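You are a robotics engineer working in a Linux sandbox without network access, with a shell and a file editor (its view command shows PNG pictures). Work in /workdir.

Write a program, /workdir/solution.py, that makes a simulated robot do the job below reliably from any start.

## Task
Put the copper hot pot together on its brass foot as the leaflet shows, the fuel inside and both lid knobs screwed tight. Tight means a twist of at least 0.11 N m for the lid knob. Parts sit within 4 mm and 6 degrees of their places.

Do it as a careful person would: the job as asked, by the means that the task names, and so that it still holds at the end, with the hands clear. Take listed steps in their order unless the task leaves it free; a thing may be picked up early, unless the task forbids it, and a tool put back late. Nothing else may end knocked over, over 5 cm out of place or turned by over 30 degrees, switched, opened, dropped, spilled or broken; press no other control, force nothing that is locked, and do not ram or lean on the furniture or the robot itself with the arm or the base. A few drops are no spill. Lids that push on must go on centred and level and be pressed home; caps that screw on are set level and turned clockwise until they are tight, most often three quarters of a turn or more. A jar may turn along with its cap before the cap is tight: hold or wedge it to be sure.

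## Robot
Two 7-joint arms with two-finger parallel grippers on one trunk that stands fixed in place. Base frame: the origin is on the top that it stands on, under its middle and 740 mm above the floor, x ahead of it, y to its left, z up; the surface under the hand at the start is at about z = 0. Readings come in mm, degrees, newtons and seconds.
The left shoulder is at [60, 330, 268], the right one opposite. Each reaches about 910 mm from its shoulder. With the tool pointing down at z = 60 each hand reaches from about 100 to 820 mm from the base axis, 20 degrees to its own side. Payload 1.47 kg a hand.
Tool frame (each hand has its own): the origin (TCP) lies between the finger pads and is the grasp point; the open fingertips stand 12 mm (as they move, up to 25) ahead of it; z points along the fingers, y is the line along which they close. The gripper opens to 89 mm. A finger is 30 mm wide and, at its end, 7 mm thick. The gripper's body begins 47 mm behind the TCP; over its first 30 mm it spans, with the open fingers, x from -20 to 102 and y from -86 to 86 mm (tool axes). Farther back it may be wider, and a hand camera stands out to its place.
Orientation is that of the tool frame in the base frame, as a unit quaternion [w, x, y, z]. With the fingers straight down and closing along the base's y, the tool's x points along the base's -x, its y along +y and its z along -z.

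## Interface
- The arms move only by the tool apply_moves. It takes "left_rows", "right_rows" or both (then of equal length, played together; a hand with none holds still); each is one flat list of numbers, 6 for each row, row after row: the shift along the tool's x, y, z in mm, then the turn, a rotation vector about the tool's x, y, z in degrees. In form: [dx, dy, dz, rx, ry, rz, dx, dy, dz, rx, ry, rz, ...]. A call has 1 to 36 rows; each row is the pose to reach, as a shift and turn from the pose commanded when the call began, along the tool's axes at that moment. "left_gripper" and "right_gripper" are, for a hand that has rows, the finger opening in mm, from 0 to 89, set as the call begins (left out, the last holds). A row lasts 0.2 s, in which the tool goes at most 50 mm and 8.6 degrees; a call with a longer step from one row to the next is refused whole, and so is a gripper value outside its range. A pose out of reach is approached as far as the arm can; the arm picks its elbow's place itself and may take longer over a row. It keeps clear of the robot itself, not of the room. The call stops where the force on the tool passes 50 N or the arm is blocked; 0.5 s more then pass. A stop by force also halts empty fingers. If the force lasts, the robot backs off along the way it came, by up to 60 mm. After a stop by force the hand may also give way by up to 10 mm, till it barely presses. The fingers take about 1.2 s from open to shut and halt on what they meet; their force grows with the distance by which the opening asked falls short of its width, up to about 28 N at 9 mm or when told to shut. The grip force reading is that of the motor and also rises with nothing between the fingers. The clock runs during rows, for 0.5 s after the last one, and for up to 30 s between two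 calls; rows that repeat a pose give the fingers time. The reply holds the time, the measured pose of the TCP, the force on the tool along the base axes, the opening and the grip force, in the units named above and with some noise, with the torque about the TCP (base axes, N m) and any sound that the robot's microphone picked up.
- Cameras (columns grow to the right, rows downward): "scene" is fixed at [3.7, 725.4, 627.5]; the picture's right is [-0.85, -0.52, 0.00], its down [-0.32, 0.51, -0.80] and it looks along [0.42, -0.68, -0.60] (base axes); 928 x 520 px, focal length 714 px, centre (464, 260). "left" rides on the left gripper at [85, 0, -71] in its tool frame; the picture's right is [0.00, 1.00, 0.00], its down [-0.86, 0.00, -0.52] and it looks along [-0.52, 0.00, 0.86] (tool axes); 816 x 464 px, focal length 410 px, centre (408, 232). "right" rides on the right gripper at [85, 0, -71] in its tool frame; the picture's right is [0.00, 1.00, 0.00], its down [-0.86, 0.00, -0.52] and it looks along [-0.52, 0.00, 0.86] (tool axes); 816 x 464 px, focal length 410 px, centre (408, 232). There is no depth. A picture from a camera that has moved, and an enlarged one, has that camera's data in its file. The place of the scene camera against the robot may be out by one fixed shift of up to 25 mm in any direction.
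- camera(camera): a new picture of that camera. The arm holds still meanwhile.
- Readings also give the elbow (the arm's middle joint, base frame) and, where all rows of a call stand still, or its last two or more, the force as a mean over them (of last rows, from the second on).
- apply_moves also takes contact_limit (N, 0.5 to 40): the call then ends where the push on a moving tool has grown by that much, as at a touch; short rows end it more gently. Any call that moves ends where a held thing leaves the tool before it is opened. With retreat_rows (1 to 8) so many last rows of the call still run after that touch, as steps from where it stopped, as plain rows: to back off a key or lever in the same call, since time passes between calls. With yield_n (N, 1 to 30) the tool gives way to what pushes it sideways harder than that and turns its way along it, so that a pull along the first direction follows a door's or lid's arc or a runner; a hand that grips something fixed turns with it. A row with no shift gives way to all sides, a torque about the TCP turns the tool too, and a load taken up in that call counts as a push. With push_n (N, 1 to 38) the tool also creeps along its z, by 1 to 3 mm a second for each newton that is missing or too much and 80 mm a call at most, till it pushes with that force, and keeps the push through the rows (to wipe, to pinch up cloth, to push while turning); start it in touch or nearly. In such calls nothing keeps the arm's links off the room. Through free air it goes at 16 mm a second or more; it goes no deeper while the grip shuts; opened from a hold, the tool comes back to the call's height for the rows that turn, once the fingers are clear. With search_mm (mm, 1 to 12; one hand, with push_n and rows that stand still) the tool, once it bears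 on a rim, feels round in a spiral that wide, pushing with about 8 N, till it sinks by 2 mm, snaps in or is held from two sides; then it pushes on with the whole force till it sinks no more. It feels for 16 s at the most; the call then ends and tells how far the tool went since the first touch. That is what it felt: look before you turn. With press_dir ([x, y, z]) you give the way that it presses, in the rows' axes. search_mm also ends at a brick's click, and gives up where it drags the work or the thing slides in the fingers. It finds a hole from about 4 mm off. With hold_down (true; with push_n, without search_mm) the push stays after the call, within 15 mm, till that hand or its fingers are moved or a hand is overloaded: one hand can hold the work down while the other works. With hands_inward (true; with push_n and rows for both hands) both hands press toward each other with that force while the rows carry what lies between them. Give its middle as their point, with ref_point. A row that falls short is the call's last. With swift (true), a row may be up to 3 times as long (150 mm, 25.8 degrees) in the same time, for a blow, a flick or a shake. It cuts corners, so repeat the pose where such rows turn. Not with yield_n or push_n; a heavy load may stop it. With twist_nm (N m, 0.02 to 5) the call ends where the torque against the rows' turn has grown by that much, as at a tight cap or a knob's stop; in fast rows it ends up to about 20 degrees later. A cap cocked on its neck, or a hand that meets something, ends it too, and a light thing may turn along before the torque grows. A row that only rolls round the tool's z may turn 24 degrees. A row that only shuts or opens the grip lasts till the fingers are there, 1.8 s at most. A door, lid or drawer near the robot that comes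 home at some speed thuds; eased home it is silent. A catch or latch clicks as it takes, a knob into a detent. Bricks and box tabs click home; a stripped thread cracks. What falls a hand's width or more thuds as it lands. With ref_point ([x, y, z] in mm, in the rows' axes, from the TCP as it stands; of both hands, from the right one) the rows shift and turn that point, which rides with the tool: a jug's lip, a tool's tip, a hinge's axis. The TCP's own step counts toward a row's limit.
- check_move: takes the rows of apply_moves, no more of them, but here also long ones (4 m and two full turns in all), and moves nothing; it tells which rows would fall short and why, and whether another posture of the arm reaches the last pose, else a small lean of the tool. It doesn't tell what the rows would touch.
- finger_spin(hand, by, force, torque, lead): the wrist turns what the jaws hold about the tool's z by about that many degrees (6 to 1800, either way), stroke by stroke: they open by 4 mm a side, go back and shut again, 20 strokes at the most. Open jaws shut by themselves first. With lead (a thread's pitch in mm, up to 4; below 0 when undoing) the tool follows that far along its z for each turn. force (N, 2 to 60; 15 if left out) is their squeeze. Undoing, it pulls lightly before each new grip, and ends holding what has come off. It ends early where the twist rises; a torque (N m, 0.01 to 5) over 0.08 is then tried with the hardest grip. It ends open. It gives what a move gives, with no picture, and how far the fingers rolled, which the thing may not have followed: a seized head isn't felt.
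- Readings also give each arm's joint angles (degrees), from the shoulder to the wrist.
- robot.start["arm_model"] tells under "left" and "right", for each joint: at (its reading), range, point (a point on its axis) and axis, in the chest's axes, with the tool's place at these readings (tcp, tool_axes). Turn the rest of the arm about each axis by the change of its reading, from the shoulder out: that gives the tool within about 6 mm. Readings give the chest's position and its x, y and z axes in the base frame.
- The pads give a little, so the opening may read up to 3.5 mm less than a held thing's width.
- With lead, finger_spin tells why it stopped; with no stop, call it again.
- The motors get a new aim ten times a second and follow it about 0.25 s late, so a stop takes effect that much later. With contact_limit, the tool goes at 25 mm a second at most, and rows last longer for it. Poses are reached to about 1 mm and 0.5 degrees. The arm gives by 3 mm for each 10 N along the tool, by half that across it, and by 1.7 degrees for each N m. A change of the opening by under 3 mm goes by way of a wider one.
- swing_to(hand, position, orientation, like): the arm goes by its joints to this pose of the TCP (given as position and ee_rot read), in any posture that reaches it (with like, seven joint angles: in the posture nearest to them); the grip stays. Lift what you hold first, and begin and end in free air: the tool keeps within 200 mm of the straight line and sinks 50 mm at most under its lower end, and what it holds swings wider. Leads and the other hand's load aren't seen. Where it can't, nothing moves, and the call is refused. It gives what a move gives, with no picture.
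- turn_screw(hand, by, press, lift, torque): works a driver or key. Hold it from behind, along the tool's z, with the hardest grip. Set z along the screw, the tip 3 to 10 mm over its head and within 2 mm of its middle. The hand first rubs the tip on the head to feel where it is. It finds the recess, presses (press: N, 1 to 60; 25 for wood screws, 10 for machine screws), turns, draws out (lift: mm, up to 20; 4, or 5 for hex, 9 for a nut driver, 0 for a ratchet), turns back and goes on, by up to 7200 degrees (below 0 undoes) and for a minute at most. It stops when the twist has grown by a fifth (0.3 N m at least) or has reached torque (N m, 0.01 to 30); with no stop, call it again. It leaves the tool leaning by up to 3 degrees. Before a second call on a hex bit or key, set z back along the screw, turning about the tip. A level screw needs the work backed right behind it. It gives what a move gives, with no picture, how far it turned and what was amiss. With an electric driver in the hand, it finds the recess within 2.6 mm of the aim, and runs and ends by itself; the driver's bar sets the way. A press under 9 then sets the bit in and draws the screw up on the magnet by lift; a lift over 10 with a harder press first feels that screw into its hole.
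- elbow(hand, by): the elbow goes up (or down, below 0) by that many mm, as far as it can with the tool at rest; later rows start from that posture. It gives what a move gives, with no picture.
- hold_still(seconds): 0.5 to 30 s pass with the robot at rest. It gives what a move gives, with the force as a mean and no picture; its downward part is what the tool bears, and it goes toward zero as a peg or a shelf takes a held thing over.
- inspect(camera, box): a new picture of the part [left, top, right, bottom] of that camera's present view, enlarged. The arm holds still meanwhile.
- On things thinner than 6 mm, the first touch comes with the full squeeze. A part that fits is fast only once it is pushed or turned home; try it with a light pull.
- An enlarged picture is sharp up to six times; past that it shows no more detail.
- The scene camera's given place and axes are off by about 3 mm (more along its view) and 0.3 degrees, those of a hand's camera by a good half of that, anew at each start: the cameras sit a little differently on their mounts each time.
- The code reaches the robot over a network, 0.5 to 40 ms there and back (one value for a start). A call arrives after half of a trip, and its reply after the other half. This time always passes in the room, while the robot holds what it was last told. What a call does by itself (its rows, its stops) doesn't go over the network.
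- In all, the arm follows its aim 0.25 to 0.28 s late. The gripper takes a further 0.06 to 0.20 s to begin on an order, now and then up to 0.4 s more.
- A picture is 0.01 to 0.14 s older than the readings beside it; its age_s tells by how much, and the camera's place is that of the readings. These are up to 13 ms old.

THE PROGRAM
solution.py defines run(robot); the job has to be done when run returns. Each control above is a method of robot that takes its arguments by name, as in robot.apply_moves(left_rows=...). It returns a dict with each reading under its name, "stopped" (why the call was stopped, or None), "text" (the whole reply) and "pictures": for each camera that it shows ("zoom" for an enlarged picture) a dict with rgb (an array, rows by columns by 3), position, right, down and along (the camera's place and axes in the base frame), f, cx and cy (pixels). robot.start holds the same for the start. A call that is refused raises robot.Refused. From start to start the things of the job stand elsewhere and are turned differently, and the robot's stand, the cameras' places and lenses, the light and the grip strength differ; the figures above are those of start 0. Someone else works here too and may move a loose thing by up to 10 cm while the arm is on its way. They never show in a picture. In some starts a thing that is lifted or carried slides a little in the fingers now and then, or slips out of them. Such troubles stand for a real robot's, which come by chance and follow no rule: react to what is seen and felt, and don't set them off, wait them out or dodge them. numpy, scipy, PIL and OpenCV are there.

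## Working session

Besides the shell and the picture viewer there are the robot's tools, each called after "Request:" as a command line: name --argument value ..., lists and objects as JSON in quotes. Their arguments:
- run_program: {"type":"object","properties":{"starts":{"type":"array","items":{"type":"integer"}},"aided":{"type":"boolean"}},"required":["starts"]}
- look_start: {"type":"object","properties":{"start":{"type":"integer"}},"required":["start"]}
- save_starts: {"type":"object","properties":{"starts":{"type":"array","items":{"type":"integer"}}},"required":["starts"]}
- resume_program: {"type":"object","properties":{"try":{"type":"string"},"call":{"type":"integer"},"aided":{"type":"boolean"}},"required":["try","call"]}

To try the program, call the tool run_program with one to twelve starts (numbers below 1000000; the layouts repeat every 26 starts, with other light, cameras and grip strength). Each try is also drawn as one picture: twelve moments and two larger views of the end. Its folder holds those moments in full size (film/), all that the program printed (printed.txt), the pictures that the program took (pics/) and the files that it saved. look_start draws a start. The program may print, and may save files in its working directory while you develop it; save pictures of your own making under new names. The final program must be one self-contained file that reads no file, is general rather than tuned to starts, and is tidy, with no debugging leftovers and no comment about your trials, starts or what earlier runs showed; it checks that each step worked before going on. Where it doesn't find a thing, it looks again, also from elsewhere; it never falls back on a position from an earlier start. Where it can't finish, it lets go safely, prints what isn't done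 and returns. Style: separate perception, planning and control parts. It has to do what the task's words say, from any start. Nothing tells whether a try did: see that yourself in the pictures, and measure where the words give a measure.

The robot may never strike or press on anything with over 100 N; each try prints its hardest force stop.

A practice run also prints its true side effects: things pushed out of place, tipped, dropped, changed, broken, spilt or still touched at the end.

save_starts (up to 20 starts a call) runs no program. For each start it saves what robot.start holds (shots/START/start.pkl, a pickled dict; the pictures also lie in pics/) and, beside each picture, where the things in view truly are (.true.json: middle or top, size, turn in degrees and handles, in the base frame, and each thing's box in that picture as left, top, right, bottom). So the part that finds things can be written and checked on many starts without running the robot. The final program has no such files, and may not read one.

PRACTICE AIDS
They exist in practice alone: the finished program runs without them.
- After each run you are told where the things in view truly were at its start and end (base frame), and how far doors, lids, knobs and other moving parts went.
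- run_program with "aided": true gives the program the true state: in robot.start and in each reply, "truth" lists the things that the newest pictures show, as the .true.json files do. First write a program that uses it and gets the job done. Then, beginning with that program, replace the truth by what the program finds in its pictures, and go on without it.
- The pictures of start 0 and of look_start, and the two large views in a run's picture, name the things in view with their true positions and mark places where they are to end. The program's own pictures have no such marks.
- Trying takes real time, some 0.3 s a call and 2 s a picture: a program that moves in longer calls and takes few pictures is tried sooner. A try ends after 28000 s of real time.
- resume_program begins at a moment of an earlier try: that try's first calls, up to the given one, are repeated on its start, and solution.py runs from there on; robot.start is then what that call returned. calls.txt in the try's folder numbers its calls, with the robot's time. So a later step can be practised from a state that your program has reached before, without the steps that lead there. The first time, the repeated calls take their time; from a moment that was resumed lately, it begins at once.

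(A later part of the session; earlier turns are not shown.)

```bash
cd /workdir && cat src/45_choose.py src/50_arm.py
```

```text
# ======================================================================================
# Planning: choosing the arm, the view and the grasp
# ======================================================================================

@dataclass
class Transfer:
    """One way to take an upright part from the table to its seat."""
    cost: float
    arm: "Arm"
    yaw: float
    lean: float
    final_yaw: float
    target: np.ndarray
    stroke: float = 0.0     # how far the hand can turn clockwise there


@dataclass
class Rescue:
    """One way to take a part that has fallen, or stands where it cannot be taken as usual."""
    cost: float
    arm: "Arm"
    width: float
    grasp: Pose

    @property
    def hover(self):
        return self.grasp.shifted(-APPROACH * self.grasp.axis)


@dataclass
class Load:
    """A part in a hand; held is its pose in the tool frame."""
    arm: "Arm"
    shape: Shape
    held: Pose
    width: float

    @property
    def body(self):
        return Body(self.shape, self.arm.tool @ self.held)

    @property
    def points(self):
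        return np.concatenate([hand_points(round(self.width)), self.held(envelope(self.shape))])

    @property
    def is_held(self):
        return abs(self.arm.opening - self.width) < min(4, 0.6 * self.width)

    def check(self):
        if not self.is_held:
            raise Setback(f"the {self.shape.name} has slipped out of the fingers")

    def tool_for(self, pose):
        return pose @ self.held.inverse()


def cheapest_first(options):
    return sorted(options, key=lambda option: option.cost)


class Planner:
    """Ranks ways to do a thing. A cost is 0 for an easy way and about 1 for a doubtful one."""

    def __init__(self, scene, arms):
        self.scene, self.arms = scene, arms
        self.unrest = 0.0       # a random share in every cost, so that a way that failed is not repeated
        self.random = np.random.default_rng(0)

    def cost(self, arm, pose, opening, bodies):
        risk = self.scene.room.risk(pose(hand_points(opening)), bodies)
        return strain(arm.shoulder, pose.p, pose.R) + risk + self.unrest * self.random.random()

    def view_cost(self, arm, pose, point=None):
        wrist = wrap(tool_yaw(pose) - azimuth(pose.p - arm.shoulder))
        cost = self.cost(arm, pose, MAX_OPENING, self.scene.others()) + 0.002 * abs(wrist - arm.wrist)
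        if point is not None:
            cost += any(hidden_by_body(point[None], pose(CAMERA_MOUNT.p), body)[0] for body in self.scene.around(point))
        return cost

    def views(self, arm, poses, point, wish):
        options = []
        for pose, back in product(poses, (0, 110, 220)):
            view = pose.shifted(-back * (pose @ CAMERA_MOUNT).axis)
            options.append((self.view_cost(arm, view, point) + wish(tool_yaw(view)) + back / 150, view))
        return [view for _, view in sorted(options, key=lambda option: option[0])]

    def best_arm(self, *places):
        """The arm that reaches all of these places with most ease."""
        def effort(arm):
            reaches = [level_distance(place, arm.shoulder) for place in places]
            return sum(ramp(reach, 480, 680) + ramp(reach, 230, 110) for reach in reaches) + 0.2 * arm.parked
        return min(self.arms, key=effort)

    def calibrations(self, arm):
        """Wide parts in full sight, each with three poses round it."""
        def views_of(body, yaw):
            point = body.pose(body.shape.height * UP)
            return [viewpoint(point, distance, yaw + turn_by) for turn_by, distance in ((-90, 225), (0, 300), (90, 225))]

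        wide = (FOOT, BOWL, LID)
        bodies = [body for body in self.scene.loose if body.shape in wide and body.on_its_feet]
        bodies += [body for body in self.scene.built if body.shape in wide][-1:]
        options = []
        for body, yaw in product(bodies, YAWS[::2]):
            poses = views_of(body, yaw)[::-1 if arm.wrist > 0 else 1]
            options.append((sum(self.view_cost(arm, pose) for pose in poses) + 0.5 * (body.shape is not FOOT), body, poses))
        return [option[1:] for option in sorted(options, key=lambda option: option[0]) if option[0] < 6]

    def picks(self, arm, body, lean):
        """(yaw, cost) of the grasps round an upright part that have room."""
        opening, others = GRIPS[body.shape].open, self.scene.others(body)
        for yaw in YAWS:
            grasp = grasp_pose(body.shape, body.pose, yaw, lean)
            if self.scene.room.risk(grasp(hand_points(opening)), others) < 0.6:
                looking = self.view_cost(arm, close_view(body, yaw))
                yield yaw, self.cost(arm, grasp, opening, others) + 0.5 * looking + 0.03 * abs(lean) + 0.3 * arm.parked

    def transfers(self, step, body, wanted_yaw=None):
        grip, seat = GRIPS[body.shape], self.scene.seats(step)[0]
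        others = [other for other in self.scene.loose if other is not body]

        @lru_cache(None)
        def place_cost(arm, yaw, lean):
            return self.cost(arm, grasp_pose(body.shape, seat, yaw, lean), grip.open, others)

        options = []
        for arm, lean in product(self.arms, span(grip.lean, 10.0)):
            for yaw, cost in self.picks(arm, body, lean):
                for final in YAWS if wanted_yaw is None else yaw + wanted_yaw - body.pose.yaw + np.array([0, 180]):
                    twists = [wrap(a - azimuth(p - arm.shoulder)) for a, p in ((yaw, body.pose.p), (final, seat.p))]
                    total = cost + place_cost(arm, final, lean) + 0.002 * abs(twists[0] - twists[1])
                    options.append(Transfer(total, arm, yaw, lean, final, seat.p))
        return cheapest_first(options)

    def strokes(self, arm, seat):
        """The turns of a knob on this seat that keep the fingers clear of the chimney."""
        options = []
        for first, sweep in ((40, 80), (40, 50), (10, 50), (40, 25), (-15, 25)):
            ends = [grasp_pose(KNOB, seat, seat.yaw + first - by) for by in (0, sweep)]
            twists = [wrap(tool_yaw(pose) - azimuth(pose.p - arm.shoulder)) for pose in ends]
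            if twists[0] > twists[1]:
                others = [body for body in self.scene.loose if level_distance(body.pose.p, seat.p) > 10]
                cost = sum(self.cost(arm, pose, GRIPS[KNOB].open, others) for pose in ends) + 0.03 * (80 - sweep)
                options.append(Transfer(cost, arm, seat.yaw + first, 0.0, seat.yaw + first, seat.p, sweep))
        return cheapest_first(options)

    def knob_transfers(self, step, body):
        seats = [seat for seat in self.scene.seats(step)
                 if all(level_distance(seat.p, knob.pose.p) > 30 for knob in self.scene.knobs())]
        options = []
        for arm in self.arms:
            strokes = [stroke for seat in seats for stroke in self.strokes(arm, seat)]
            options += [replace(stroke, cost=stroke.cost + cost, yaw=yaw)
                        for yaw, cost in self.picks(arm, body, 0.0) for stroke in strokes]
        return cheapest_first(options)

    def grips_on_pot(self, body):
        """Grasps of the chimney or the lid's collar, between the knobs."""
        studs, opening = self.scene.part(LID).pose.yaw, GRIPS[body.shape].open
        yaws = studs + np.add.outer((0, 180), (0, -20, 20)).ravel()
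        return cheapest_first(
            Transfer(self.cost(arm, grasp_pose(body.shape, body.pose, yaw), opening, self.scene.loose) + 0.3 * arm.parked
                     + 0.01 * abs(wrap(yaw - studs, 180)), arm, yaw, 0.0, yaw, body.pose.p)
            for arm, yaw in product(self.arms, yaws))

    def best_stud_line(self):
        """The direction for the handles and studs that suits the arms that will screw the knobs on."""
        middle = self.scene.part(FOOT).pose.p + 115 * UP
        knobs = [body.pose.p for body in self.scene.loose if body.shape is KNOB]
        arms = [self.best_arm(middle, *knobs[index:index + 1]) for index in (0, 1)]

        def cost(yaw):
            seats = [upright(middle + STUD_CIRCLE * heading(side), side) for side in (yaw, yaw + 180)]
            return sum(min((stroke.cost for stroke in self.strokes(arm, seat)), default=9) for arm, seat in zip(arms, seats))
        return min(YAWS, key=cost)

    def rescues(self, body):
        """Grasps of a part in any pose that fit in beside it and let the hand right it."""
        bodies, options = [body, *self.scene.near(body)], []
        for rank, hold in enumerate(HOLDS[body.shape]):
            places, axes, off_centre = hold_poses(body, hold)
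            points = hand_points(min(hold.width + 12, MAX_OPENING), dense=True)
            costs = 0.15 * rank + 0.03 * off_centre + 0.5 * (1 + axes[:, 2, 2]) + righting(body.pose.axis @ axes)[1]
            for back in (0, 12, 28, 50, APPROACH):
                hopeful = costs < 8
                swept = places[hopeful, None] + (points - back * UP) @ axes[hopeful].transpose(0, 2, 1)
                costs[hopeful] += scraping(swept, bodies)
            for arm in self.arms:
                for index in np.argsort(costs + strain(arm.shoulder, places, axes))[:100]:
                    option = Rescue(costs[index] + 0.3 * arm.parked, arm, hold.width, Pose(places[index], axes[index]))
                    option.cost += self.cost(arm, option.grasp, round(hold.width + 12), ())
                    option.cost += 0.5 * self.cost(arm, option.hover, MAX_OPENING, self.scene.others(body))
                    options.append(option)
        return [option for option in cheapest_first(options) if option.cost < 8]

    def way_out(self, load):
        """The shift, straight up or back along the fingers, that frees a rescued part."""
        tool, bodies = load.arm.tool, self.scene.near(load.body)
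        skin = np.concatenate([load.body.pose(load.shape.skin), tool(hand_points(round(load.width)))])
        way = min((UP, -tool.axis), key=lambda way: scraping(skin + np.arange(8, 100, 8)[:, None, None] * way, bodies).sum())
        lengths = np.arange(CLEARANCE, 200, 8)
        return way * next((length for length in lengths
                           if self.scene.room.depths(tool(load.points) + length * way, bodies).max() < 0), APPROACH)

    def put_downs(self, load):
        """Tool poses that stand the load, as upright as may be, on a free place from where it can go to the pot."""
        places, room = self.scene.room.free_places(load.shape, self.scene.others())
        costs = 0.001 * np.linalg.norm((places - load.body.middle)[:, :2], axis=1) + 0.01 * np.maximum(75 - room, 0)
        costs += 0.01 * np.maximum(TRUNK_ZONE - places[:, 0], 0)
        for arm in (load.arm, self.best_arm(self.scene.part(FOOT).pose.p)):
            costs += 0.005 * np.maximum(abs(np.linalg.norm((places - arm.shoulder)[:, :2], axis=1) - 390) - 130, 0)
        axes, options = righting(load.held.axis)[0], []
        for _ in range(6):
            index = costs.argmin()
            for yaw in YAWS:
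                tool = Pose([0, 0, 0], turn(UP * yaw) @ axes)
                body = Body(load.shape, tool @ load.held)
                lowest = min(body.bottom, tool(hand_points(round(load.width)))[:, 2].min())
                tool = tool.shifted(places[index] - [*body.middle[:2], lowest])
                options.append((costs[index] + self.view_cost(load.arm, tool.shifted(2 * UP)), tool))
            costs[np.linalg.norm(places - places[index], axis=1) < 40] += 10
        return [tool for _, tool in sorted(options, key=lambda option: option[0])]


# ======================================================================================
# Control: one arm
# ======================================================================================

FELL_SHORT = "the arm fell short"
PLAIN_POSTURE = (-25.0, 0.0, 125.0, 0.0, 80.0)      # joints 2 to 6 with the hand upright at middle reach


class Setback(Exception):
    """Something did not work out, and can be tried again."""
    attempts = 1            # how many of a step's attempts it uses up


class OutOfReach(Setback):
    """The arm does not get there from the posture that it is in."""


class Grave(Setback):
    """Something that should not be tried often: a search in vain, or a move that ran into something."""
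    attempts = 4


class Arm:
    """Moves are rows from the commanded pose, so the arm keeps track of that as its aim."""

    def __init__(self, robot, name, readings):
        self.robot, self.name, self.readings = robot, name, readings
        model = robot.start["arm_model"][name]
        self.shoulder = np.add(model["point"][1], readings["chest position"])
        self.side = float(np.sign(self.shoulder[1]))
        self.base_sense = np.sign(model["axis"][0][2])
        self.wrist_sense = -np.sign(np.dot(model["axis"][-1], model["tool_axes"][2]))
        self.lens = robot.start["pictures"][name]
        self.mount = CAMERA_MOUNT
        self.calibrated = self.at_rest = False
        self.parked = True
        self.aim = self.tool
        self.passed = self.aim.p        # the middle of the last move

    def call(self, control, **arguments):
        try:
            reply = getattr(self.robot, control)(**arguments)
        except self.robot.Refused as refusal:
            raise Setback(f"{control} was refused: {refusal}")
        self.readings.update(reply)
        return reply

    def reading(self, key):
        return self.readings[f"{self.name}_{key}"]

    @property
    def tool(self):
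        w, x, y, z = self.reading("ee_rot")
        return Pose(self.reading("position"), Rotation.from_quat([x, y, z, w]).as_matrix())

    @property
    def opening(self):
        return float(self.reading("grip_width"))

    @property
    def wrist(self):
        return self.wrist_sense * self.reading("joint angles")[-1]

    @property
    def is_contorted(self):
        return abs(np.subtract(self.reading("joint angles")[1:6], PLAIN_POSTURE)).max() > 70

    def rows(self, poses):
        """Shifts and turns from the aim; the turns count on past half a turn."""
        to_aim, rows, last = self.aim.inverse(), [], np.zeros(3)
        for step in (to_aim @ pose for pose in poses):
            short = rotation_vector(step.R)
            last = min(short, short - 360 * unit(short), key=lambda vector: np.linalg.norm(vector - last))
            rows += [round(float(value), 4) for value in (*step.p, *last)]
        return {f"{self.name}_rows": rows}

    def can_reach(self, poses):
        """Whether the arm can go round to the first pose and on through the others."""
        path = arc_path(self.shoulder, self.aim, poses[0], self.wrist, 150, 40) + list(poses[1:])
        return "fall short" not in self.call("check_move", **self.rows(path))["text"]

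    def follow(self, poses, opening=None, **options):
        """Play the poses, one a row; returns why the arm stopped early, or None."""
        if opening is not None:
            options[f"{self.name}_gripper"] = float(np.clip(opening, 0, MAX_OPENING))
        self.parked = self.at_rest = False
        for first in range(0, len(poses), 36):
            rows, start = poses[first:first + 36], self.aim.p
            reply = self.call("apply_moves", **self.rows(rows), **options)
            stopped = reply["stopped"] and reply["stopped"].split(";")[0]
            self.passed = (start + self.tool.p) / 2
            moved, self.aim = rows[-1] is not self.aim, rows[-1]
            if "push_n" in options:
                self.aim = self.aim.shifted(self.aim.axis * ((self.tool.p - self.aim.p) @ self.aim.axis))
            miss = self.aim.inverse() @ self.tool
            if not stopped and (np.linalg.norm(miss.p) > 10 or np.linalg.norm(rotation_vector(miss.R)) > 6):
                stopped = FELL_SHORT
            if stopped:
                self.aim = self.tool
                return stopped
            if moved:
                self.aim = self.aim @ Pose(0.3 * miss.p, turn(0.3 * rotation_vector(miss.R)))
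        return None

    def move(self, poses, opening=None, **options):
        stopped = self.follow(poses, opening, **options)
        if stopped == FELL_SHORT:
            raise OutOfReach(stopped)
        if stopped:
            raise Grave(stopped) if "passed its limit" in stopped else Setback(stopped)

    def unwind(self, goal):
        """Swing to the goal in the arm's plainest posture."""
        x, y, z, w = Rotation.from_matrix(goal.R).as_quat()
        bearing = azimuth(goal.p - self.shoulder)
        like = [self.base_sense * bearing, *PLAIN_POSTURE, self.wrist_sense * wrap(tool_yaw(goal) - bearing)]
        self.call("swing_to", hand=self.name, position=goal.p.tolist(), orientation=[w, x, y, z], like=like)
        self.aim, self.at_rest = self.tool, False

    def line(self, goal, step=25.0, **options):
        self.move(line_path(self.aim, goal, step), **options)

    def rise(self, height, **options):
        self.line(self.aim.shifted(height * UP), **options)

    def lower(self, goal, gentle=15.0):
        """Go down to the goal, slowly at the end; returns why it stopped, as at a touch."""
        slow = goal.shifted(np.clip(self.aim.p[2] - goal.p[2], 0, gentle) * UP)
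        return self.follow(line_path(self.aim, slow, 5.0, 2.0) + line_path(slow, goal, 2.0), contact_limit=4)

    def set_fingers(self, opening):
        self.follow([self.aim], opening)

    def rest(self):
        if not self.at_rest:
            self.follow([self.aim])
            self.at_rest = True

    def settle(self, goal, point, tolerance):
        """Each move lands a little differently: repeat it till a point of the tool frame is on target."""
        for _ in range(8):
            self.line(goal)
            self.rest()
            if level_distance(self.tool(point), goal(point)) < tolerance:
                break

    def twist(self):
        """The mean torque against a clockwise turn."""
        torques = []
        for _ in range(4):
            self.follow([self.aim])
            torques.append(self.reading("wrist_torque")[2])
        return float(np.mean(torques))

    def look(self, point=None, radius=None):
        """A picture of the hand's camera, enlarged round the point if one is given."""
        self.rest()
        if point is None:
            picture = self.call("camera", camera=self.name)["pictures"][self.name]
        else:
            size = np.array(self.lens["rgb"].shape[1::-1])
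            *offset, depth = (self.tool @ self.mount).inverse()(point)
            half = size * np.clip(self.lens["f"] * radius / depth / size[1], 1 / 12, 1 / 2)
            middle = np.clip((self.lens["cx"], self.lens["cy"]) + self.lens["f"] * np.array(offset) / depth, half, size - half)
            box = [int(round(v)) for v in (*(middle - half), *(middle + half))]
            picture = self.call("inspect", camera=self.name, box=box)["pictures"]["zoom"]
        return View(picture, self.mount, self.tool, self.opening)

    def look_at(self, body, margin=12.0):
        return self.look(body.middle, np.hypot(body.shape.radius, 0.3 * body.shape.height) + margin)
```

```bash
cd /workdir && cat src/60_task.py
```

```text
# ======================================================================================
# Control: getting about, looking and handling
# ======================================================================================

SEEN = 0.6                  # least support of a fit that is believed
FOUND = 0.48                # the same for a part in any pose, whose outline has fainter edges
SURE = 0.75                 # least support that rules out a part lying askew


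class Worker:
    """Both arms, of which one works while the other is parked."""

    def __init__(self, robot):
        readings = dict(robot.start)
        self.arms = [Arm(robot, name, readings) for name in ("right", "left")]
        self.scene = Scene()
        self.planner = Planner(self.scene, self.arms)
        self.load = None
        self.lost = None        # where the part that is wanted was last seen, if it is missing
        self.tried = []         # where it has been looked for in vain

    # ---- getting about ---------------------------------------------------------------

    def use(self, arm):
        for other in self.arms:
            if other is not arm and not other.parked:
                self.park(other)

    def park(self, arm):
        bearing = 60 * arm.side
        goal = Pose([*(arm.shoulder + 330 * heading(bearing))[:2], 330], tool_down(bearing + np.clip(arm.wrist, -100, 100)))
        with suppress(OutOfReach):
            self.travel(arm, goal)
        if arm.is_contorted or np.linalg.norm(arm.tool.p - goal.p) > 10:
            arm.unwind(goal)
        arm.parked = True

    def travel(self, arm, goal):
        """Go there over everything in the way; an empty hand opens wide."""
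        room, bodies = self.scene.room, self.scene.others()
        if self.load and self.load.arm is arm:
            arm.move(low_route(arm.shoulder, arm.aim, goal, arm.wrist, room, self.load.points, bodies))
        else:
            arm.move(route(arm.shoulder, arm.aim, goal, arm.wrist, room, hand_points(MAX_OPENING), bodies), MAX_OPENING)

    def go_to_view(self, arm, poses, point=None, wish=lambda yaw: 0.0):
        """Go to the best of the poses, or of ones farther back, that is in reach; wish is a further cost of a yaw."""
        self.use(arm)
        for pose in self.planner.views(arm, poses, point, wish)[:12]:
            if arm.can_reach([pose]):
                return self.travel(arm, pose)
        raise OutOfReach("no place to look from is in reach")

    def go_and_see(self, arm, body, yaw=None, period=360):
        """A close view of the body, from the side of yaw if that can be done."""
        point = body.middle + body.shape.size * UP if body.on_its_feet else None
        if yaw is None:
            self.go_to_view(arm, [close_view(body, side) for side in YAWS], point)
        else:
            self.go_to_view(arm, [close_view(body, yaw + by) for by in YAWS], point, lambda side: 0.02 * abs(wrap(side - yaw, period)))
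        return arm.look_at(body, 25)

    def views_round(self, arm, point, distance, radius, apart):
        """Ever more views of a place, each from a new side."""
        views = []
        while True:
            def crowding(yaw):
                return sum(ramp(abs(wrap(yaw - tool_yaw(view.tool))), apart, 0.5 * apart) for view in views)
            self.go_to_view(arm, [viewpoint(point, distance, yaw) for yaw in YAWS], point, crowding)
            views.append(arm.look(point, radius))
            yield views

    # ---- finding things --------------------------------------------------------------

    def survey(self, radius=350.0, shift=0.0):
        """Wide pictures of the whole table, taken by each arm as it swings outward."""
        views = []
        for arm in self.arms:
            self.use(arm)
            for bearing in (np.arange(-30, 100 if arm.side > 0 else 20, 40) + shift) * arm.side:
                place = arm.shoulder + radius * heading(bearing)
                self.travel(arm, Pose([*place[:2], 400], tool_down(bearing + 90 * arm.side)))
                views.append(arm.look())
        return views

    def map_room(self, views):
        bases = [Body(ARM_BASE, upright([*arm.shoulder[:2], 0])) for arm in self.arms]
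        for view in views:
            self.scene.room.carve(view, self.scene.others() + bases)

    def take_stock(self):
        """Find all the parts, the surest first so that no place is given to two of them."""
        views, loose = self.survey(), self.scene.loose
        wanted = [FOOT] + [step.shape for step in STEPS]
        found = [(merit, shape, pose) for shape in dict.fromkeys(wanted) for merit, pose in find_candidates(views, shape)]
        for merit, shape, pose in sorted(found, key=lambda entry: -entry[0]):
            body = Body(shape, pose)
            if merit > 0.2 and shape in wanted and not any(body.overlaps(other) for other in loose):
                wanted.remove(shape)
                loose.append(body)
        self.map_room(views)

    def calibrate(self, arm):
        """Find the camera's true pose on the hand from three views of a wide part, if one is in reach."""
        self.use(arm)
        for body, poses in [] if arm.calibrated else self.planner.calibrations(arm)[:6]:
            if all(arm.can_reach([pose]) for pose in poses):
                break
        else:
            return
        views, fits, near = [], [], self.scene.near(body)
        for pose in poses:
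            self.travel(arm, pose)
            views.append(arm.look_at(body, 20))
            fits.append(fit_standing(views[-1], body.shape, body.pose, near, search=20))
            if fits[-1].support < SEEN:
                self.forget(body)
                raise Setback(f"the {body.shape.name} is not where it was")
        mount, place, spread = fit_mount(views, body, [fit.pose for fit in fits], near, arm.mount)
        if spread > 0.3:
            raise Setback("the views for the camera's place do not agree")
        arm.mount, arm.calibrated = mount, True
        body.pose = Pose(place, body.pose.R)

    def forget(self, body):
        if body in self.scene.loose:
            self.scene.loose.remove(body)

    def lose(self, body):
        self.forget(body)
        self.lost = body.middle * (1, 1, not body.on_its_feet)

    def examine(self, arm, body, yaw=None):
        """Look closely at a part that should stand on the table; True if it does."""
        guess = upright(body.pose.p, body.pose.yaw)
        fit = fit_standing(self.go_and_see(arm, body, yaw), body.shape, guess, self.scene.near(body), search=20)
        if fit.support >= SURE:
            body.pose = fit.pose
        return fit.support >= SURE

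    def look_closely(self, shape, place, reach):
        """The part, if it stands or lies within reach of the place."""
        arm, others = self.planner.best_arm(place), self.scene.around(place)
        if shape is not FOOT:
            self.calibrate(arm)
        standing = Body(shape, upright([*place[:2], 0]))
        for views in self.views_round(arm, place, 240 + shape.size, reach + shape.size, 70):
            if len(views) == 1 and not any(standing.overlaps(other) for other in others):
                fit = fit_standing(views[0], shape, standing.pose, others, search=reach)
                if fit.support >= SURE:
                    return Body(shape, fit.pose)
            if len(views) == 3:
                fit = fit_fallen(views, shape, place, reach, others)
                return Body(shape, fit.pose) if fit.support >= FOUND else None

    def look_over(self, shape, body):
        """Where the part may have landed on or against the body."""
        arm, others = self.planner.best_arm(body.middle), self.scene.around(body.middle)
        self.calibrate(arm)
        top = max(other.top for other in others if level_distance(other.middle, body.middle) < 30)
        point, reach = np.array([*body.middle[:2], top / 2]), body.shape.radius + shape.size + 15
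        for views in self.views_round(arm, point, 330 + top / 2, reach + 20, 90):
            if len(views) == 4:
                fit = fit_fallen(views, shape, point, reach, others)
                return Body(shape, fit.pose).middle if fit.support >= 0.7 * FOUND else None

    def leads(self, shape, place):
        """Ever more places where a lost part may be: round where it was, on the pot, on the whole table."""
        def on_the_mat(views):
            for merit, pose in find_candidates(views, shape, self.scene.others() + self.tried)[:2]:
                if merit > 0.1:
                    self.tried.append(Body(shape, pose))
                    yield self.tried[-1].middle, views

        if place is not None:
            if place[2] > 0:
                yield place, []
            for views in self.views_round(self.planner.best_arm(place), np.array([*place[:2], 0]), 420, 400, 90):
                yield from on_the_mat(views)
                if len(views) == 2:
                    break
            wide = [body for body in self.scene.around(place) if body in self.scene.loose and body.shape.radius > 40]
            for body in self.scene.built[:1] + wide:
                lead = self.look_over(shape, body)
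                if lead is not None:
                    yield lead, []
        for radius, shift in ((350, 0), (430, 15), (280, -10)):
            yield from on_the_mat(self.survey(radius, shift))

    def search(self, shape):
        for lead, views in self.leads(shape, self.lost):
            body = self.look_closely(shape, lead, 15 + 0.6 * shape.size)
            if body:
                self.scene.loose.append(body)
                self.lost, self.tried = None, []
                self.map_room(views)
                return body
        self.tried = []
        raise Grave(f"the {shape.name} is not to be found")

    def measure_yaw(self, arm, body, view=None):
        """Find the lid's studs or the bowl's handles; a handle shows well only from its own side."""
        rod, near = STUD if body.shape is LID else HANDLE, self.scene.near(body)
        for _ in range(4):
            view = view or arm.look_at(body, 25)
            placed = fit_standing(view, body.shape, body.pose, near, search=3)
            fit = fit_yaw(view, Body(body.shape, placed.pose), rod, near)
            facing = abs(wrap(fit.pose.yaw - tool_yaw(view.tool), 180)) < 35
            if fit.support >= 0.5 and fit.points >= 20 and (facing or rod is STUD):
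                body.pose = fit.pose
                return
            yaw = fit.pose.yaw if fit.support >= 0.4 and not facing else tool_yaw(view.tool) + 65
            view = self.go_and_see(arm, body, yaw, 180)
        raise Setback(f"the fittings of the {body.shape.name} cannot be made out")

    # ---- taking and putting ----------------------------------------------------------

    def first_in_reach(self, body, options):
        """The first of the transfers that the arm can truly do, or None."""
        @lru_cache(None)
        def can_pick(arm, yaw, lean):
            grasp = grasp_pose(body.shape, body.pose, yaw, lean)
            return arm.can_reach([grasp.shifted(100 * UP), grasp.shifted(-2 * UP)])

        @lru_cache(None)
        def can_place(arm, target, yaw, lean, stroke):
            ends = [grasp_pose(body.shape, upright(np.subtract(target, 3 * UP)), yaw - by, lean) for by in (0, stroke)]
            return arm.can_reach([ends[0].shifted(100 * UP), *ends])

        for option in options:
            if option.cost > options[0].cost + 4 or can_pick.cache_info().misses + can_place.cache_info().misses > 30:
                break
            self.use(option.arm)
            if can_pick(option.arm, option.yaw, option.lean) and can_place(
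                    option.arm, tuple(option.target), option.final_yaw, option.lean, option.stroke):
                return option
        return None

    def grip(self, body, transfer):
        """Close the fingers on an upright part, after a last look from just above it."""
        arm, shape, grip = transfer.arm, body.shape, GRIPS[body.shape]
        above = (shape.height - grip.tips + 12) * UP
        hover = grasp_pose(shape, body.pose, transfer.yaw, transfer.lean).shifted(above)
        turned = np.linalg.norm(rotation_vector(arm.aim.R.T @ hover.R))
        if turned > 3 or level_distance(arm.aim.p, hover.p) > 90 or not body.on_its_feet:
            self.travel(arm, hover.shifted(50 * UP))
        arm.line(hover, opening=grip.open)
        fit = fit_standing(arm.look_at(body), shape, body.pose, self.scene.near(body), search=5)
        if fit.support < SEEN:
            raise Setback(f"the {shape.name} is no longer under the hand")
        body.pose = fit.pose
        grasp = grasp_pose(shape, body.pose, transfer.yaw, transfer.lean)
        if level_distance(grasp.p, hover.p) > 2:
            arm.line(grasp.shifted(above))
        if arm.lower(grasp, gentle=0):
            raise Setback(f"the fingers met something on the way to the {shape.name}")
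        arm.set_fingers(0)
        if abs(arm.opening - grip.width) > 3.5:
            raise Setback(f"the fingers closed to {arm.opening:.0f} mm on the {shape.name}")
        held = arm.tool.inverse() @ body.pose
        held.p[1] = -grip.offset        # the fingers have centred it
        return Load(arm, shape, held, arm.opening)

    def pick(self, body, transfer):
        self.load = self.grip(body, transfer)
        self.forget(body)
        transfer.arm.rise(CLEARANCE, step=8)

    def measure_load(self, load, view):
        """Find where the part now sits in the fingers."""
        load.check()
        fit = fit_held(view, load.shape, load.body.pose, swing=3)
        if fit.support < 0.8:
            wide = fit_held(view, load.shape, load.body.pose, search=9, swing=18)
            fit = wide if wide.support > fit.support + 0.05 else fit
        if fit.support < SEEN:
            raise Setback(f"the {load.shape.name} does not sit right in the fingers")
        if load.shape is LID:
            studs = fit_yaw(view, Body(LID, fit.pose), STUD, search=15)
            fit = studs if studs.support >= 0.5 and studs.points >= 20 else fit
        load.held = view.tool.inverse() @ fit.pose

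    def let_go(self, load):
        """Open the fingers and lift them clear."""
        arm, body = load.arm, load.body
        arm.set_fingers(arm.opening + 14)
        arm.rise(body.top - arm.tool(hand_points(round(load.width)))[:, 2].min() + 10, step=12)

    def release(self):
        load, self.load = self.load, None
        body = load.body
        self.scene.loose.append(body)
        self.let_go(load)
        return body

    def put_down(self):
        """Stand the part in the hand on a free place of the mat."""
        arm, goals = self.load.arm, self.planner.put_downs(self.load)
        goal = next((goal for goal in goals[:20] if arm.can_reach([goal.shifted(60 * UP), goal])), goals[0])
        self.travel(arm, goal.shifted(CLEARANCE * UP))
        arm.lower(goal.shifted(-12 * UP), gentle=28)
        body = self.release()
        if body.pose.tilt < 25:
            body.pose = upright([*body.middle[:2], 0], body.pose.yaw)

    def rescue(self, body):
        """Take a part as it lies and put it down on a better place, more upright."""
        print(f"Moving the {body.shape.name} to a free place; it is tilted by {body.pose.tilt:.0f} degrees.")
        for option in self.planner.rescues(body)[:30]:
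            self.use(option.arm)
            if option.arm.can_reach([option.hover, option.grasp]):
                break
        else:
            raise Grave(f"there is no way to take the {body.shape.name}")
        arm = option.arm
        self.travel(arm, option.hover)
        arm.set_fingers(option.width + 12)
        arm.follow(line_path(arm.aim, option.grasp, 5.0), contact_limit=5)
        if np.linalg.norm(arm.tool.p - option.grasp.p) < 5:
            arm.set_fingers(0)
        if abs(arm.opening - option.width) > 6 or arm.opening < 1.5:
            arm.set_fingers(option.width + 12)
            arm.line(option.hover, step=15)
            raise Setback(f"the fingers did not get round the {body.shape.name}")
        self.load = Load(arm, body.shape, arm.tool.inverse() @ body.pose, arm.opening)
        self.forget(body)
        arm.line(arm.aim.shifted(self.planner.way_out(self.load)), step=10)
        self.put_down()

    def free_hands(self):
        """After a setback: put down what is held, note where a lost part may be, and lift the hands."""
        if self.load and self.load.is_held:
            self.put_down()
        elif self.load:
            self.lost, self.load = self.load.arm.passed * (1, 1, 0), None
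        for arm in self.arms:
            if not arm.parked and arm.aim.p[2] < 280:
                if arm.opening < 75 and arm.reading("finger_force") > 5:
                    arm.set_fingers(arm.opening + 14)
                arm.follow(line_path(arm.aim, arm.aim.shifted(60 * UP), 15))
```

```bash
cd /workdir && cat src/70_job.py
```

```text
# ======================================================================================
# Control: the job
# ======================================================================================

TIGHT = 0.17                # the twist that a knob is given; 0.11 is asked
THREAD = 900.0              # a knob runs freely for at least this many degrees
ATTEMPTS = 14               # at one step


class Assembly(Worker):
    def __init__(self, robot):
        super().__init__(robot)
        self.disturbed = False      # whether the pot may have been knocked since it was last checked

    # ---- fetching a part -------------------------------------------------------------

    def plan(self, step, body, yaw_known):
        if step.shape is KNOB:
            return self.first_in_reach(body, self.planner.knob_transfers(step, body))
        wanted_yaw = None
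        if yaw_known:
            wanted_yaw = self.scene.part(BOWL).pose.yaw if step.shape is LID else self.planner.best_stud_line()
        return self.first_in_reach(body, self.planner.transfers(step, body, wanted_yaw))

    def locate(self, step):
        """The part to fit next: one that has gone astray, else the one farthest from the pot."""
        shape, foot = step.shape, self.scene.part(FOOT).pose.p
        if self.lost is not None and level_distance(self.lost, self.scene.seat(step, self.lost).p) < 25:
            self.lost = Body(shape, self.scene.seat(step, self.lost)).middle
        known = [body for body in self.scene.loose if body.shape is shape]
        known.sort(key=lambda body: (body.on_its_feet, -level_distance(body.pose.p, foot)))
        if known and not known[0].on_its_feet:
            self.lose(known[0])
        return known[0] if known and self.lost is None else self.search(shape)

    def fetch(self, step):
        """The step's part and how to take it; without a transfer if it is on its seat already."""
        doubted = []            # places where it seemed to stand, but did not
        for _ in range(8):
            body = self.locate(step)
            if body.on_its_feet and all(level_distance(body.pose.p, place) > 8 for place in doubted[-1:]):
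                if self.disturbed:
                    self.audit()
                transfer, planned_for = self.plan(step, body, False), body.pose.p
                arm = transfer.arm if transfer else self.planner.best_arm(body.pose.p)
                self.calibrate(arm)
                if not self.examine(arm, body, transfer and transfer.yaw):
                    print(f"The {step.shape.name} is not where it was.")
                    doubted.append(body.pose.p)
                    self.lose(body)
                    continue
                if step.shape in (BOWL, LID):
                    self.measure_yaw(arm, body)
                if step.shape in (BOWL, LID) or level_distance(planned_for, body.pose.p) > 12:
                    transfer = self.plan(step, body, step.shape in (BOWL, LID))
                if transfer:
                    self.calibrate(transfer.arm)
                    return body, transfer
            elif self.scene.is_seated(step, body) and (step.shape is KNOB or self.sits(step, body)):
                return body, None
            self.rescue(body)
        raise Setback(f"the {step.shape.name} cannot be taken")

    # ---- seating a part --------------------------------------------------------------

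    def remeasure(self, view, body, load):
        """Correct the place of a part of the pot, if enough of it is in sight."""
        fit = fit_standing(view, body.shape, body.pose, [load.body, *self.scene.near(body)], search=3, slack=(2, 2, 0, 0, 0, 0))
        if fit.points >= 40 and fit.support >= SEEN:
            body.pose = fit.pose
        elif fit.points >= 100 and fit.support < 0.3:
            raise Setback(f"the {body.shape.name} is not where it was")

    def seat(self, step, yaw):
        """Lower the part in the hand onto its base till it bears there."""
        load, base = self.load, self.scene.part(step.base)
        arm = load.arm
        top = max(body.top for body in self.scene.built)
        target = upright(self.scene.target(step), yaw)
        above = (top + 18 - target.p[2]) * UP
        self.travel(arm, load.tool_for(target.shifted(above)))
        for _ in range(3):
            view = arm.look_at(Body(load.shape, load.body.pose.shifted(-10 * UP)), 25)
            self.measure_load(load, view)
            self.remeasure(view, base, load)
            target = upright(self.scene.target(step), yaw)
            goal = load.tool_for(target)
            arm.line(goal.shifted(above))
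            if step.shape is TABLET:        # the fingers do not fit into the cup
                fingertips = goal(hand_points(GRIPS[TABLET].width))[:, 2].min()
                arm.lower(goal.shifted(max(top + 1.5 - fingertips, 0) * UP))
                home = load.body.pose.p[2] < top - 2
            else:
                arm.lower(goal.shifted(-3.5 * UP))
                home = abs(load.body.pose.p[2] - target.p[2]) < 2.2
            load.check()
            if home:
                return
            print(f"The {step.shape.name} stopped {load.body.pose.p[2] - target.p[2]:.1f} mm over its seat.")
            arm.line(goal.shifted(above), step=10)
        raise Setback(f"the {step.shape.name} does not go home")

    def sits(self, step, body):
        """Look at a part on the pot; True if it sits as it should."""
        arm = self.planner.best_arm(body.pose.p)
        self.calibrate(arm)
        view, near = self.go_and_see(arm, body, tool_yaw(arm.aim)), self.scene.near(body)
        seat = upright(self.scene.seat(step, body.pose.p).p, body.pose.yaw)
        fit = fit_standing(view, body.shape, seat, near, search=6, slack=(5, 5, 1.5, 2, 2, 0))
        if fit.support < SEEN or not self.scene.is_seated(step, Body(body.shape, fit.pose)):
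            return False
        level = upright([*fit.pose.p[:2], seat.p[2]], body.pose.yaw)
        body.pose = fit_standing(view, body.shape, level, near, search=1.5, slack=(2, 2, 0, 0, 0, 0)).pose
        if step.shape in (BOWL, LID):
            self.measure_yaw(arm, body, view)
        return step.shape is not LID or abs(wrap(body.pose.yaw - self.scene.part(BOWL).pose.yaw, 180)) < 3

    def centre_tablet(self, step, tablet):
        """Slide a tablet that has dropped to one side of its cup to the middle, under the fingertips."""
        for _ in range(2):
            shift = (self.scene.seats(step)[0].p - tablet.pose.p) * (1, 1, 0)
            if np.linalg.norm(shift) < 2.8:
                return
            arm = self.planner.best_arm(tablet.pose.p)
            touch = Pose(tablet.pose.p + (TABLET.height + fingertip_reach(0)) * UP, tool_down(tool_yaw(arm.aim)))
            self.travel(arm, touch.shifted(20 * UP))
            arm.set_fingers(0)
            if arm.lower(touch.shifted(-3 * UP), gentle=8):
                arm.follow(line_path(arm.aim, arm.aim.shifted(shift), 0.7), push_n=3)
            arm.rise(25)
            if not self.sits(step, tablet):
                raise Setback("the fuel tablet does not sit right")

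    def audit(self):
        """Measure the pot again after a mishap, and take off what has left its seat."""
        built = self.scene.built
        foot, arm = built[0], self.planner.best_arm(built[0].pose.p)
        self.calibrate(arm)
        self.go_to_view(arm, [viewpoint(foot.pose.p + 40 * heading(yaw), 250 + built[-1].top, yaw) for yaw in YAWS])
        view = arm.look(foot.pose.p, 170)
        for search in (8, 30, 110):
            fit = fit_standing(view, FOOT, foot.pose, self.scene.near(foot), search, slack=(5, 5, 0, 0, 0, 0))
            if fit.support >= SEEN and fit.points >= 40:
                shift = fit.pose.p - foot.pose.p
                for body in built if np.linalg.norm(shift) > 1.5 else ():
                    body.pose = body.pose.shifted(shift)
                break
        else:
            if len(built) == 1:
                built.clear()
                raise Setback("the brass foot is not where it was")
        if built[-1].shape is KNOB:
            self.knob_is_home(arm, built[-1])
        elif len(built) > 1 and not self.sits(STEPS[len(built) - 2], built[-1]):
            self.scene.loose.append(built.pop())
            raise Setback(f"the {self.scene.loose[-1].shape.name} has left its seat")
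        self.disturbed = False

    # ---- the knobs -------------------------------------------------------------------

    def start_knob(self, step, transfer, yaw):
        """Push the knob in the hand over its stud, down to where the thread begins."""
        load, lid = self.load, self.scene.part(LID)
        arm = load.arm

        def over_stud(height):
            stud = self.scene.seat(step, transfer.target).p
            return load.tool_for(upright(stud + (STUD_TIP - step.seat + height) * UP, yaw))

        def depth():
            return lid.pose.p[2] + STUD_TIP - load.body.pose.p[2]

        self.travel(arm, over_stud(13))
        for _ in range(4):
            self.remeasure(arm.look(), lid, load)
            view = arm.look(load.body.pose.p, 32)
            self.measure_load(load, view)
            stud = fit_yaw(view, lid, STUD, [load.body], search=4)
            if stud.support >= 0.5:
                lid.pose = stud.pose
            if load.body.pose.tilt > 8:
                raise Setback("the knob sits askew in the fingers")
            arm.settle(over_stud(2), load.held.p, 0.4)
            arm.follow([arm.aim] * 12, push_n=6)
            if depth() < 5.5 and load.is_held:
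                arm.follow([arm.aim] * 5, push_n=6, search_mm=2)
            load.check()
            if 5.5 < depth() < 11:
                return
            print(f"The knob went only {depth():.1f} mm over its stud.")
            arm.line(over_stud(13), step=8)
        raise Setback("the knob does not go over its stud")

    def screw_knob(self, load, transfer):
        """Turn the knob clockwise, stroke by stroke, till it is tight."""
        arm, place = load.arm, load.body.pose.p
        first, sweep = transfer.final_yaw, transfer.stroke

        def turning(by, step):
            count = int(np.ceil(abs(by) / step))
            return [arm.aim.turned(turn(-by * share * UP), place) for share in np.arange(1, count + 1) / count]

        def left_to_turn():
            return wrap(tool_yaw(arm.tool) - first + sweep)

        for turned in np.arange(0, 2 * THREAD, sweep):
            stopped = arm.follow(turning(sweep, 7.5 if turned + sweep < THREAD else 3), push_n=2, twist_nm=0.07)
            while stopped and load.is_held and left_to_turn() > -3:
                twist = arm.twist()
                if twist >= TIGHT:
                    arm.follow(turning(-3.3, 1))        # the twist has pushed the lid off centre
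                    return
                arm.follow(turning(np.clip((TIGHT + 0.02 - twist) / 0.015, 2, 5), 2.5))
            arm.set_fingers(GRIPS[KNOB].width + 8)
            regrip = grasp_pose(KNOB, upright(place - 1.5 * UP), first)
            arm.move(line_path(arm.aim, regrip, turn_step=16), swift=True)
            arm.set_fingers(0)
            load.check()
        raise Setback("the knob does not come tight")

    def knob_is_home(self, arm, knob):
        """Look at a knob that was screwed on, and at how the lid and the chimney have moved with it."""
        view, whole, lid = self.go_and_see(arm, knob, tool_yaw(arm.aim)), arm.look(), self.scene.part(LID)
        for body in (lid, self.scene.part(CHIMNEY)):
            fit = fit_standing(whole, body.shape, body.pose, self.scene.near(body), search=6, slack=(5, 5, 0, 0, 0, 0))
            if fit.support >= SEEN:
                body.pose = fit.pose
        fit = fit_standing(view, KNOB, knob.pose, self.scene.near(knob), search=8, slack=(5, 5, 1.5, 2, 2, 0))
        if fit.support < SEEN:
            return False
        lid.pose = upright(lid.pose.p, lid.pose.yaw + wrap(azimuth(fit.pose.p - lid.pose.p) - lid.pose.yaw, 180))
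        for other in self.scene.knobs():
            other.pose = self.scene.seat(KNOB_STEP, other.pose.p)
        knob.pose = upright(fit.pose.p)
        return self.scene.is_seated(KNOB_STEP, Body(KNOB, fit.pose)) and fit.pose.p[2] < lid.pose.p[2] + KNOB_STEP.seat + 1

    def fit_knob(self, step, knob, transfer):
        if transfer:
            yaw = knob.pose.yaw + transfer.final_yaw - transfer.yaw
            self.pick(knob, transfer)
            self.start_knob(step, transfer, yaw)
            load, self.load = self.load, None       # from here on it stays on its stud
            knob = load.body
            self.scene.loose.append(knob)
        else:
            seat = self.scene.seat(step, knob.pose.p)
            knob.pose = upright(knob.pose.p)
            transfer = self.first_in_reach(knob, cheapest_first(
                stroke for arm in self.arms for stroke in self.planner.strokes(arm, seat)))
            if not transfer:
                raise Setback("the knob on its stud is out of reach")
            self.calibrate(transfer.arm)
            load = self.grip(knob, transfer)
        self.screw_knob(load, transfer)
        self.let_go(load)
        if not self.knob_is_home(load.arm, knob):
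            raise Setback("the knob is not down on the lid")
        return knob

    def straighten(self, body, play):
        """Tightening pushes the bowl and the lid about: take the chimney or the lid and set it in the middle."""
        foot, knobs = self.scene.part(FOOT).pose.p, self.scene.knobs()
        for _ in range(3):
            twist = wrap(self.scene.part(BOWL).pose.yaw - body.pose.yaw, 180) if body.shape is LID else 0.0
            if level_distance(body.pose.p, foot) < play and abs(twist) < 2.5:
                return
            transfer = self.first_in_reach(body, self.planner.grips_on_pot(body))
            if not transfer:
                break
            arm = transfer.arm
            self.calibrate(arm)
            load = self.grip(body, transfer)
            centred = upright([*foot[:2], body.pose.p[2]], body.pose.yaw + twist)
            arm.move(line_path(arm.aim, load.tool_for(centred), 1.0, 1.0))
            self.let_go(load)
            for moved in (*knobs, body) if body.shape is LID else (body,):
                moved.pose = centred @ body.pose.inverse() @ moved.pose
            self.knob_is_home(arm, min(knobs, key=lambda knob: level_distance(knob.pose.p, arm.tool(CAMERA_MOUNT.p))))
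        print(f"The {body.shape.name} stays {level_distance(body.pose.p, foot):.1f} mm off the foot's axis.")

    # ---- the steps -------------------------------------------------------------------

    def find_foot(self):
        feet = [body for body in self.scene.loose if body.shape is FOOT]
        foot = feet[0] if feet else self.search(FOOT)
        arm = self.planner.best_arm(foot.pose.p, *[body.pose.p for body in self.scene.loose if body.shape is CUP])
        self.calibrate(arm)
        found = self.examine(arm, foot)
        self.forget(foot)
        if not found:
            raise Setback("the brass foot is not where it was")
        foot.pose = upright([*foot.pose.p[:2], 0])
        self.scene.built.append(foot)

    def fit(self, step):
        body, transfer = self.fetch(step)
        if step.shape is KNOB:
            body = self.fit_knob(step, body, transfer)
        elif transfer:
            yaw = body.pose.yaw + transfer.final_yaw - transfer.yaw
            self.pick(body, transfer)
            self.seat(step, yaw)
            body = self.release()
            if not self.sits(step, body):
                raise Setback(f"the {step.shape.name} does not sit right")
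        if step.shape is TABLET:
            self.centre_tablet(step, body)
        self.forget(body)
        self.scene.built.append(body)
        print(f"The {step.shape.name} is fitted.")

    def carry_on(self):
        """Go on from wherever the job stands."""
        built = self.scene.built
        if not self.scene.others():
            self.take_stock()
            for arm in self.arms[::-1]:
                self.calibrate(arm)
        if not built:
            self.find_foot()
        while len(built) <= len(STEPS):
            step = STEPS[len(built) - 1]
            if step.shape is DAMPER:
                self.straighten(self.scene.part(CHIMNEY), 2.6)
                self.straighten(self.scene.part(LID), 2.3)
            self.fit(step)
            self.planner.unrest = 0.0

    def build(self):
        """Work till the pot is together or a step has used up its attempts; returns what stopped it, or None."""
        used, setback = Counter(), None
        while max(used.values(), default=0) < ATTEMPTS:
            try:
                if setback:
                    self.free_hands()
                if isinstance(setback, OutOfReach):
                    self.use(None)
                self.carry_on()
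                return None
            except Setback as trouble:
                print(f"Setback: {trouble}.")
                setback, stage = trouble, len(self.scene.built)
                used[stage] += setback.attempts
                self.planner.unrest = min(0.1 * (used[stage] - 1), 0.8)
                self.disturbed = stage > 0
        return setback

    def withdraw(self):
        """Put down whatever is still held and take both hands away."""
        for _ in range(3):
            try:
                self.free_hands()
                self.use(None)
                return
            except Setback as setback:
                print(f"Setback: {setback}.")


def run(robot):
    job = Assembly(robot)
    setback = job.build()
    job.withdraw()
    if setback:
        left = ", ".join(step.shape.name for step in STEPS[max(len(job.scene.built) - 1, 0):])
        print(f"Not done: {left}. Given up because {setback}.")
    else:
        print("The hot pot is together.")
```

```bash
cd /workdir && cat build.sh; cat dev/log.py | head -80; awk 'length>120{print FILENAME":"FNR": "length}' src/*.py | wc -l; awk 'length>120{print FILENAME":"FNR": "$0}' src/*.py
```

```text
#!/bin/sh
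# ./build.sh -> final file; ./build.sh x -> with dev/x.py appended
cat src/*.py > solution.py
for f in "$@"; do cat dev/$f.py >> solution.py; done
python3 -c "compile(open('solution.py').read(),'solution.py','exec')"


# ---- dev logging ----
import pickle,sys,traceback,time as _time,builtins
np.set_printoptions(precision=1,suppress=True,linewidth=200)
LOG=[]; TR=open('trace.txt','w'); RD={}
def tr(*a):
    builtins.print(f"[{RD.get('r',{}).get('time',0):6.1f}]",*a,file=TR,flush=True)
def print(*a):
    tr('PRINT',*a)
    if a[0].startswith(('The hot','Not done','Traceback')): builtins.print(f"[{RD.get('r',{}).get('time',0):.0f}]",*a)
def caller(n=3): return '<'.join(f.name for f in traceback.extract_stack()[::-1][2:2+n])
_look=Arm.look
def look(self,*a,**k):
    v=_look(self,*a,**k); v.id=len(LOG)
    LOG.append((f"{v.id} {caller()}",cv2.imencode('.jpg',v.rgb,[1,97,cv2.IMWRITE_JPEG_SAMPLING_FACTOR,cv2.IMWRITE_JPEG_SAMPLING_FACTOR_444])[1],v.focal,v.centre,v.camera.p,v.camera.R,v.tool.p,v.tool.R,v.opening)); tr('look',LOG[-1][0]); return v
Arm.look=look
_call=Arm.call
def call(self,control,**k):
    RD['r']=self.readings
    r=_call(self,control,**k)
    if control=='apply_moves':
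        o={a:b for a,b in k.items() if 'rows' not in a}
        tr('  mv',self.name[0],len(k[self.name+'_rows'])//6,o,'->',self.tool.p,f"yaw {tool_yaw(self.tool):.0f} J7 {self.wrist:.0f} w {self.opening}",'F',self.reading('ft_force'),'Tz',self.reading('wrist_torque')[2],r['stopped'] or '',r.get('sound') or '','SHORT' if 'out of reach' in r['text'] else '',caller(4),'J',np.array(self.reading('joint angles')).astype(int))
    if control=='check_move' and 'fall short' in r['text']: tr('  check',self.name[0],r['text'].split('(')[-1][:90])
    return r
Arm.call=call
FITS=[]
def wrapfit(name):
    f=globals()[name]
    def g(view,what,*a,**k):
        t=_time.process_time(); r=f(view,what,*a,**k); sh=getattr(what,'shape',what)
        guess=what.pose if isinstance(what,Body) else a[0]
        FITS.append((name,getattr(view,'id',-1),sh.name,guess.p,guess.R,r.pose.p,r.pose.R,r.support))
        tr(' ',name,getattr(view,'id',-1),sh.name,'guess',guess.p,'->',r.pose.p,f"yaw {r.pose.yaw:.1f} tilt {r.pose.tilt:.1f} sup {r.support:.2f} n {r.points} cpu {_time.process_time()-t:.1f}"); return r
    globals()[name]=g
for n in ('fit_standing','fit_held','fit_yaw'): wrapfit(n)
_plan=Worker.first_in_reach
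def first_in_reach(self,body,options):
    r=_plan(self,body,options)
    tr('plan',body.shape.name,body.pose.p,r and (r.arm.name,f"cost {r.cost:.2f} best {options[0].cost:.2f} yaw {r.yaw:.0f} lean {r.lean} final {r.final_yaw:.0f} stroke {r.stroke}",r.target),len(options)); return r
Worker.first_in_reach=first_in_reach
FALLEN=[]; _ff=fit_fallen
def fit_fallen(views,shape,place,reach,others):
    t=_time.process_time(); r=_ff(views,shape,place,reach,others); b=Body(shape,r.pose)
    truth=[(x['centre'],x.get('tilt')) for x in RD['r'].get('truth') or [] if x['name']==shape.name]
    FALLEN.append(([v.id for v in views],shape.name,place,reach,[(o.shape.name,o.pose.p,o.pose.R) for o in others],truth,r.pose.p,r.pose.R,r.support))
    tr('FALLEN',len(FALLEN)-1,[v.id for v in views],shape.name,'at',place,f'reach {reach:.0f} ->',b.middle,f"tilt {b.pose.tilt:.0f} sup {r.support:.2f} cpu {_time.process_time()-t:.0f}",'truth',truth); return r
_rescues=Planner.rescues
def rescues(self,body):
    t=_time.process_time(); r=_rescues(self,body)
    tr('RESCUES',len(r),[(o.arm.name[0],f"{o.cost:.1f} w{o.width} lean {np.degrees(np.arccos(-o.grasp.R[2,2])):.0f} rest {righting(body.pose.axis@o.grasp.R)[1]:.1f}") for o in r[:2]],f"cpu {_time.process_time()-t:.0f}"); return r
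Planner.rescues=rescues
_sits=Assembly.sits
def sits(self,step,body):
    r=_sits(self,step,body); tr('SITS',body.shape.name,r,body.pose.p-self.scene.built[0].pose.p,f"yaw {body.pose.yaw:.1f}"); return r
Assembly.sits=sits
_kh=Assembly.knob_is_home
def knob_is_home(self,arm,knob):
    r=_kh(self,arm,knob); lid=self.scene.part(LID); tr('KNOB',r,'lid',lid.pose.p-self.scene.built[0].pose.p,f"twist {wrap(lid.pose.yaw-self.scene.part(BOWL).pose.yaw,180):.1f} r {level_distance(knob.pose.p,lid.pose.p):.1f} z {knob.pose.p[2]-lid.pose.p[2]:.1f}"); return r
Assembly.knob_is_home=knob_is_home
_tw=Arm.twist
def twist(self):
    r=_tw(self); tr(f'TWIST {r:.3f}'); return r
Arm.twist=twist
_run=run
def run(robot):
    try: _run(robot)
    except Exception: print(traceback.format_exc())
    finally: pickle.dump((LOG,FITS),open('log.pkl','wb')); pickle.dump(FALLEN,open('fallen.pkl','wb'))
20
src/20_fit.py:246:              for found in best_shifts(view, shape, guess.turned(turn(frame[:, 1] * angle), pivot), others, shifts, 0.75, 2)]
src/30_find.py:31:         places = places[np.linalg.norm((places - body.pose.p)[:, :2], axis=1) > 0.7 * (body.shape.radius + shape.radius)]
src/35_fallen.py:58:         self.fields = [cv2.GaussianBlur(view.directions * (1 - doubt * known), (0, 0), max(length * view.scale(place), 0.5))
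src/35_fallen.py:104:     middles = middles[(np.linalg.norm((middles - place)[:, :2], axis=1) < reach) & (clearance(middles, others) < shape.size)]
src/35_fallen.py:111:     middles = middles[[index for index in np.argsort(-alike * (bare < 0.9))[:6000] if bare[index] < 0.9 and alike[index] > 0.1]]
src/40_plan.py:77:     fingers = [(x, side * y, z) for x in span(15.5, 7.75 if dense else 15.5) for side in (1, -1) for y, z in inside + outside]
src/40_plan.py:78:     return np.concatenate([fingers, grid((-38, 0, 38), (-50, -17, 17, 50), [-77]), grid((55, 80, 106), (-20, 20), [-55]),
src/40_plan.py:178:         return level_distance(body.pose.p, seat) < play and -2.8 < body.pose.p[2] - seat[2] < height and body.pose.tilt < 4.5
src/40_plan.py:215:     return places.reshape(-1, 3), np.tile(axes, (len(pads), 1, 1)), np.linalg.norm(pads - pads[0], axis=1).repeat(len(axes))
src/45_choose.py:100:             return [viewpoint(point, distance, yaw + turn_by) for turn_by, distance in ((-90, 225), (0, 300), (90, 225))]
src/45_choose.py:108:             options.append((sum(self.view_cost(arm, pose) for pose in poses) + 0.5 * (body.shape is not FOOT), body, poses))
src/45_choose.py:164:             Transfer(self.cost(arm, grasp_pose(body.shape, body.pose, yaw), opening, self.scene.loose) + 0.3 * arm.parked
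src/45_choose.py:176:             return sum(min((stroke.cost for stroke in self.strokes(arm, seat)), default=9) for arm, seat in zip(arms, seats))
src/45_choose.py:202:         way = min((UP, -tool.axis), key=lambda way: scraping(skin + np.arange(8, 100, 8)[:, None, None] * way, bodies).sum())
src/50_arm.py:164:             middle = np.clip((self.lens["cx"], self.lens["cy"]) + self.lens["f"] * np.array(offset) / depth, half, size - half)
src/60_task.py:32:         goal = Pose([*(arm.shoulder + 330 * heading(bearing))[:2], 330], tool_down(bearing + np.clip(arm.wrist, -100, 100)))
src/60_task.py:61:             self.go_to_view(arm, [close_view(body, yaw + by) for by in YAWS], point, lambda side: 0.02 * abs(wrap(side - yaw, period)))
src/60_task.py:96:         found = [(merit, shape, pose) for shape in dict.fromkeys(wanted) for merit, pose in find_candidates(views, shape)]
src/70_job.py:69:         fit = fit_standing(view, body.shape, body.pose, [load.body, *self.scene.near(body)], search=3, slack=(2, 2, 0, 0, 0, 0))
src/70_job.py:236:         return self.scene.is_seated(KNOB_STEP, Body(KNOB, fit.pose)) and fit.pose.p[2] < lid.pose.p[2] + KNOB_STEP.seat + 1
```

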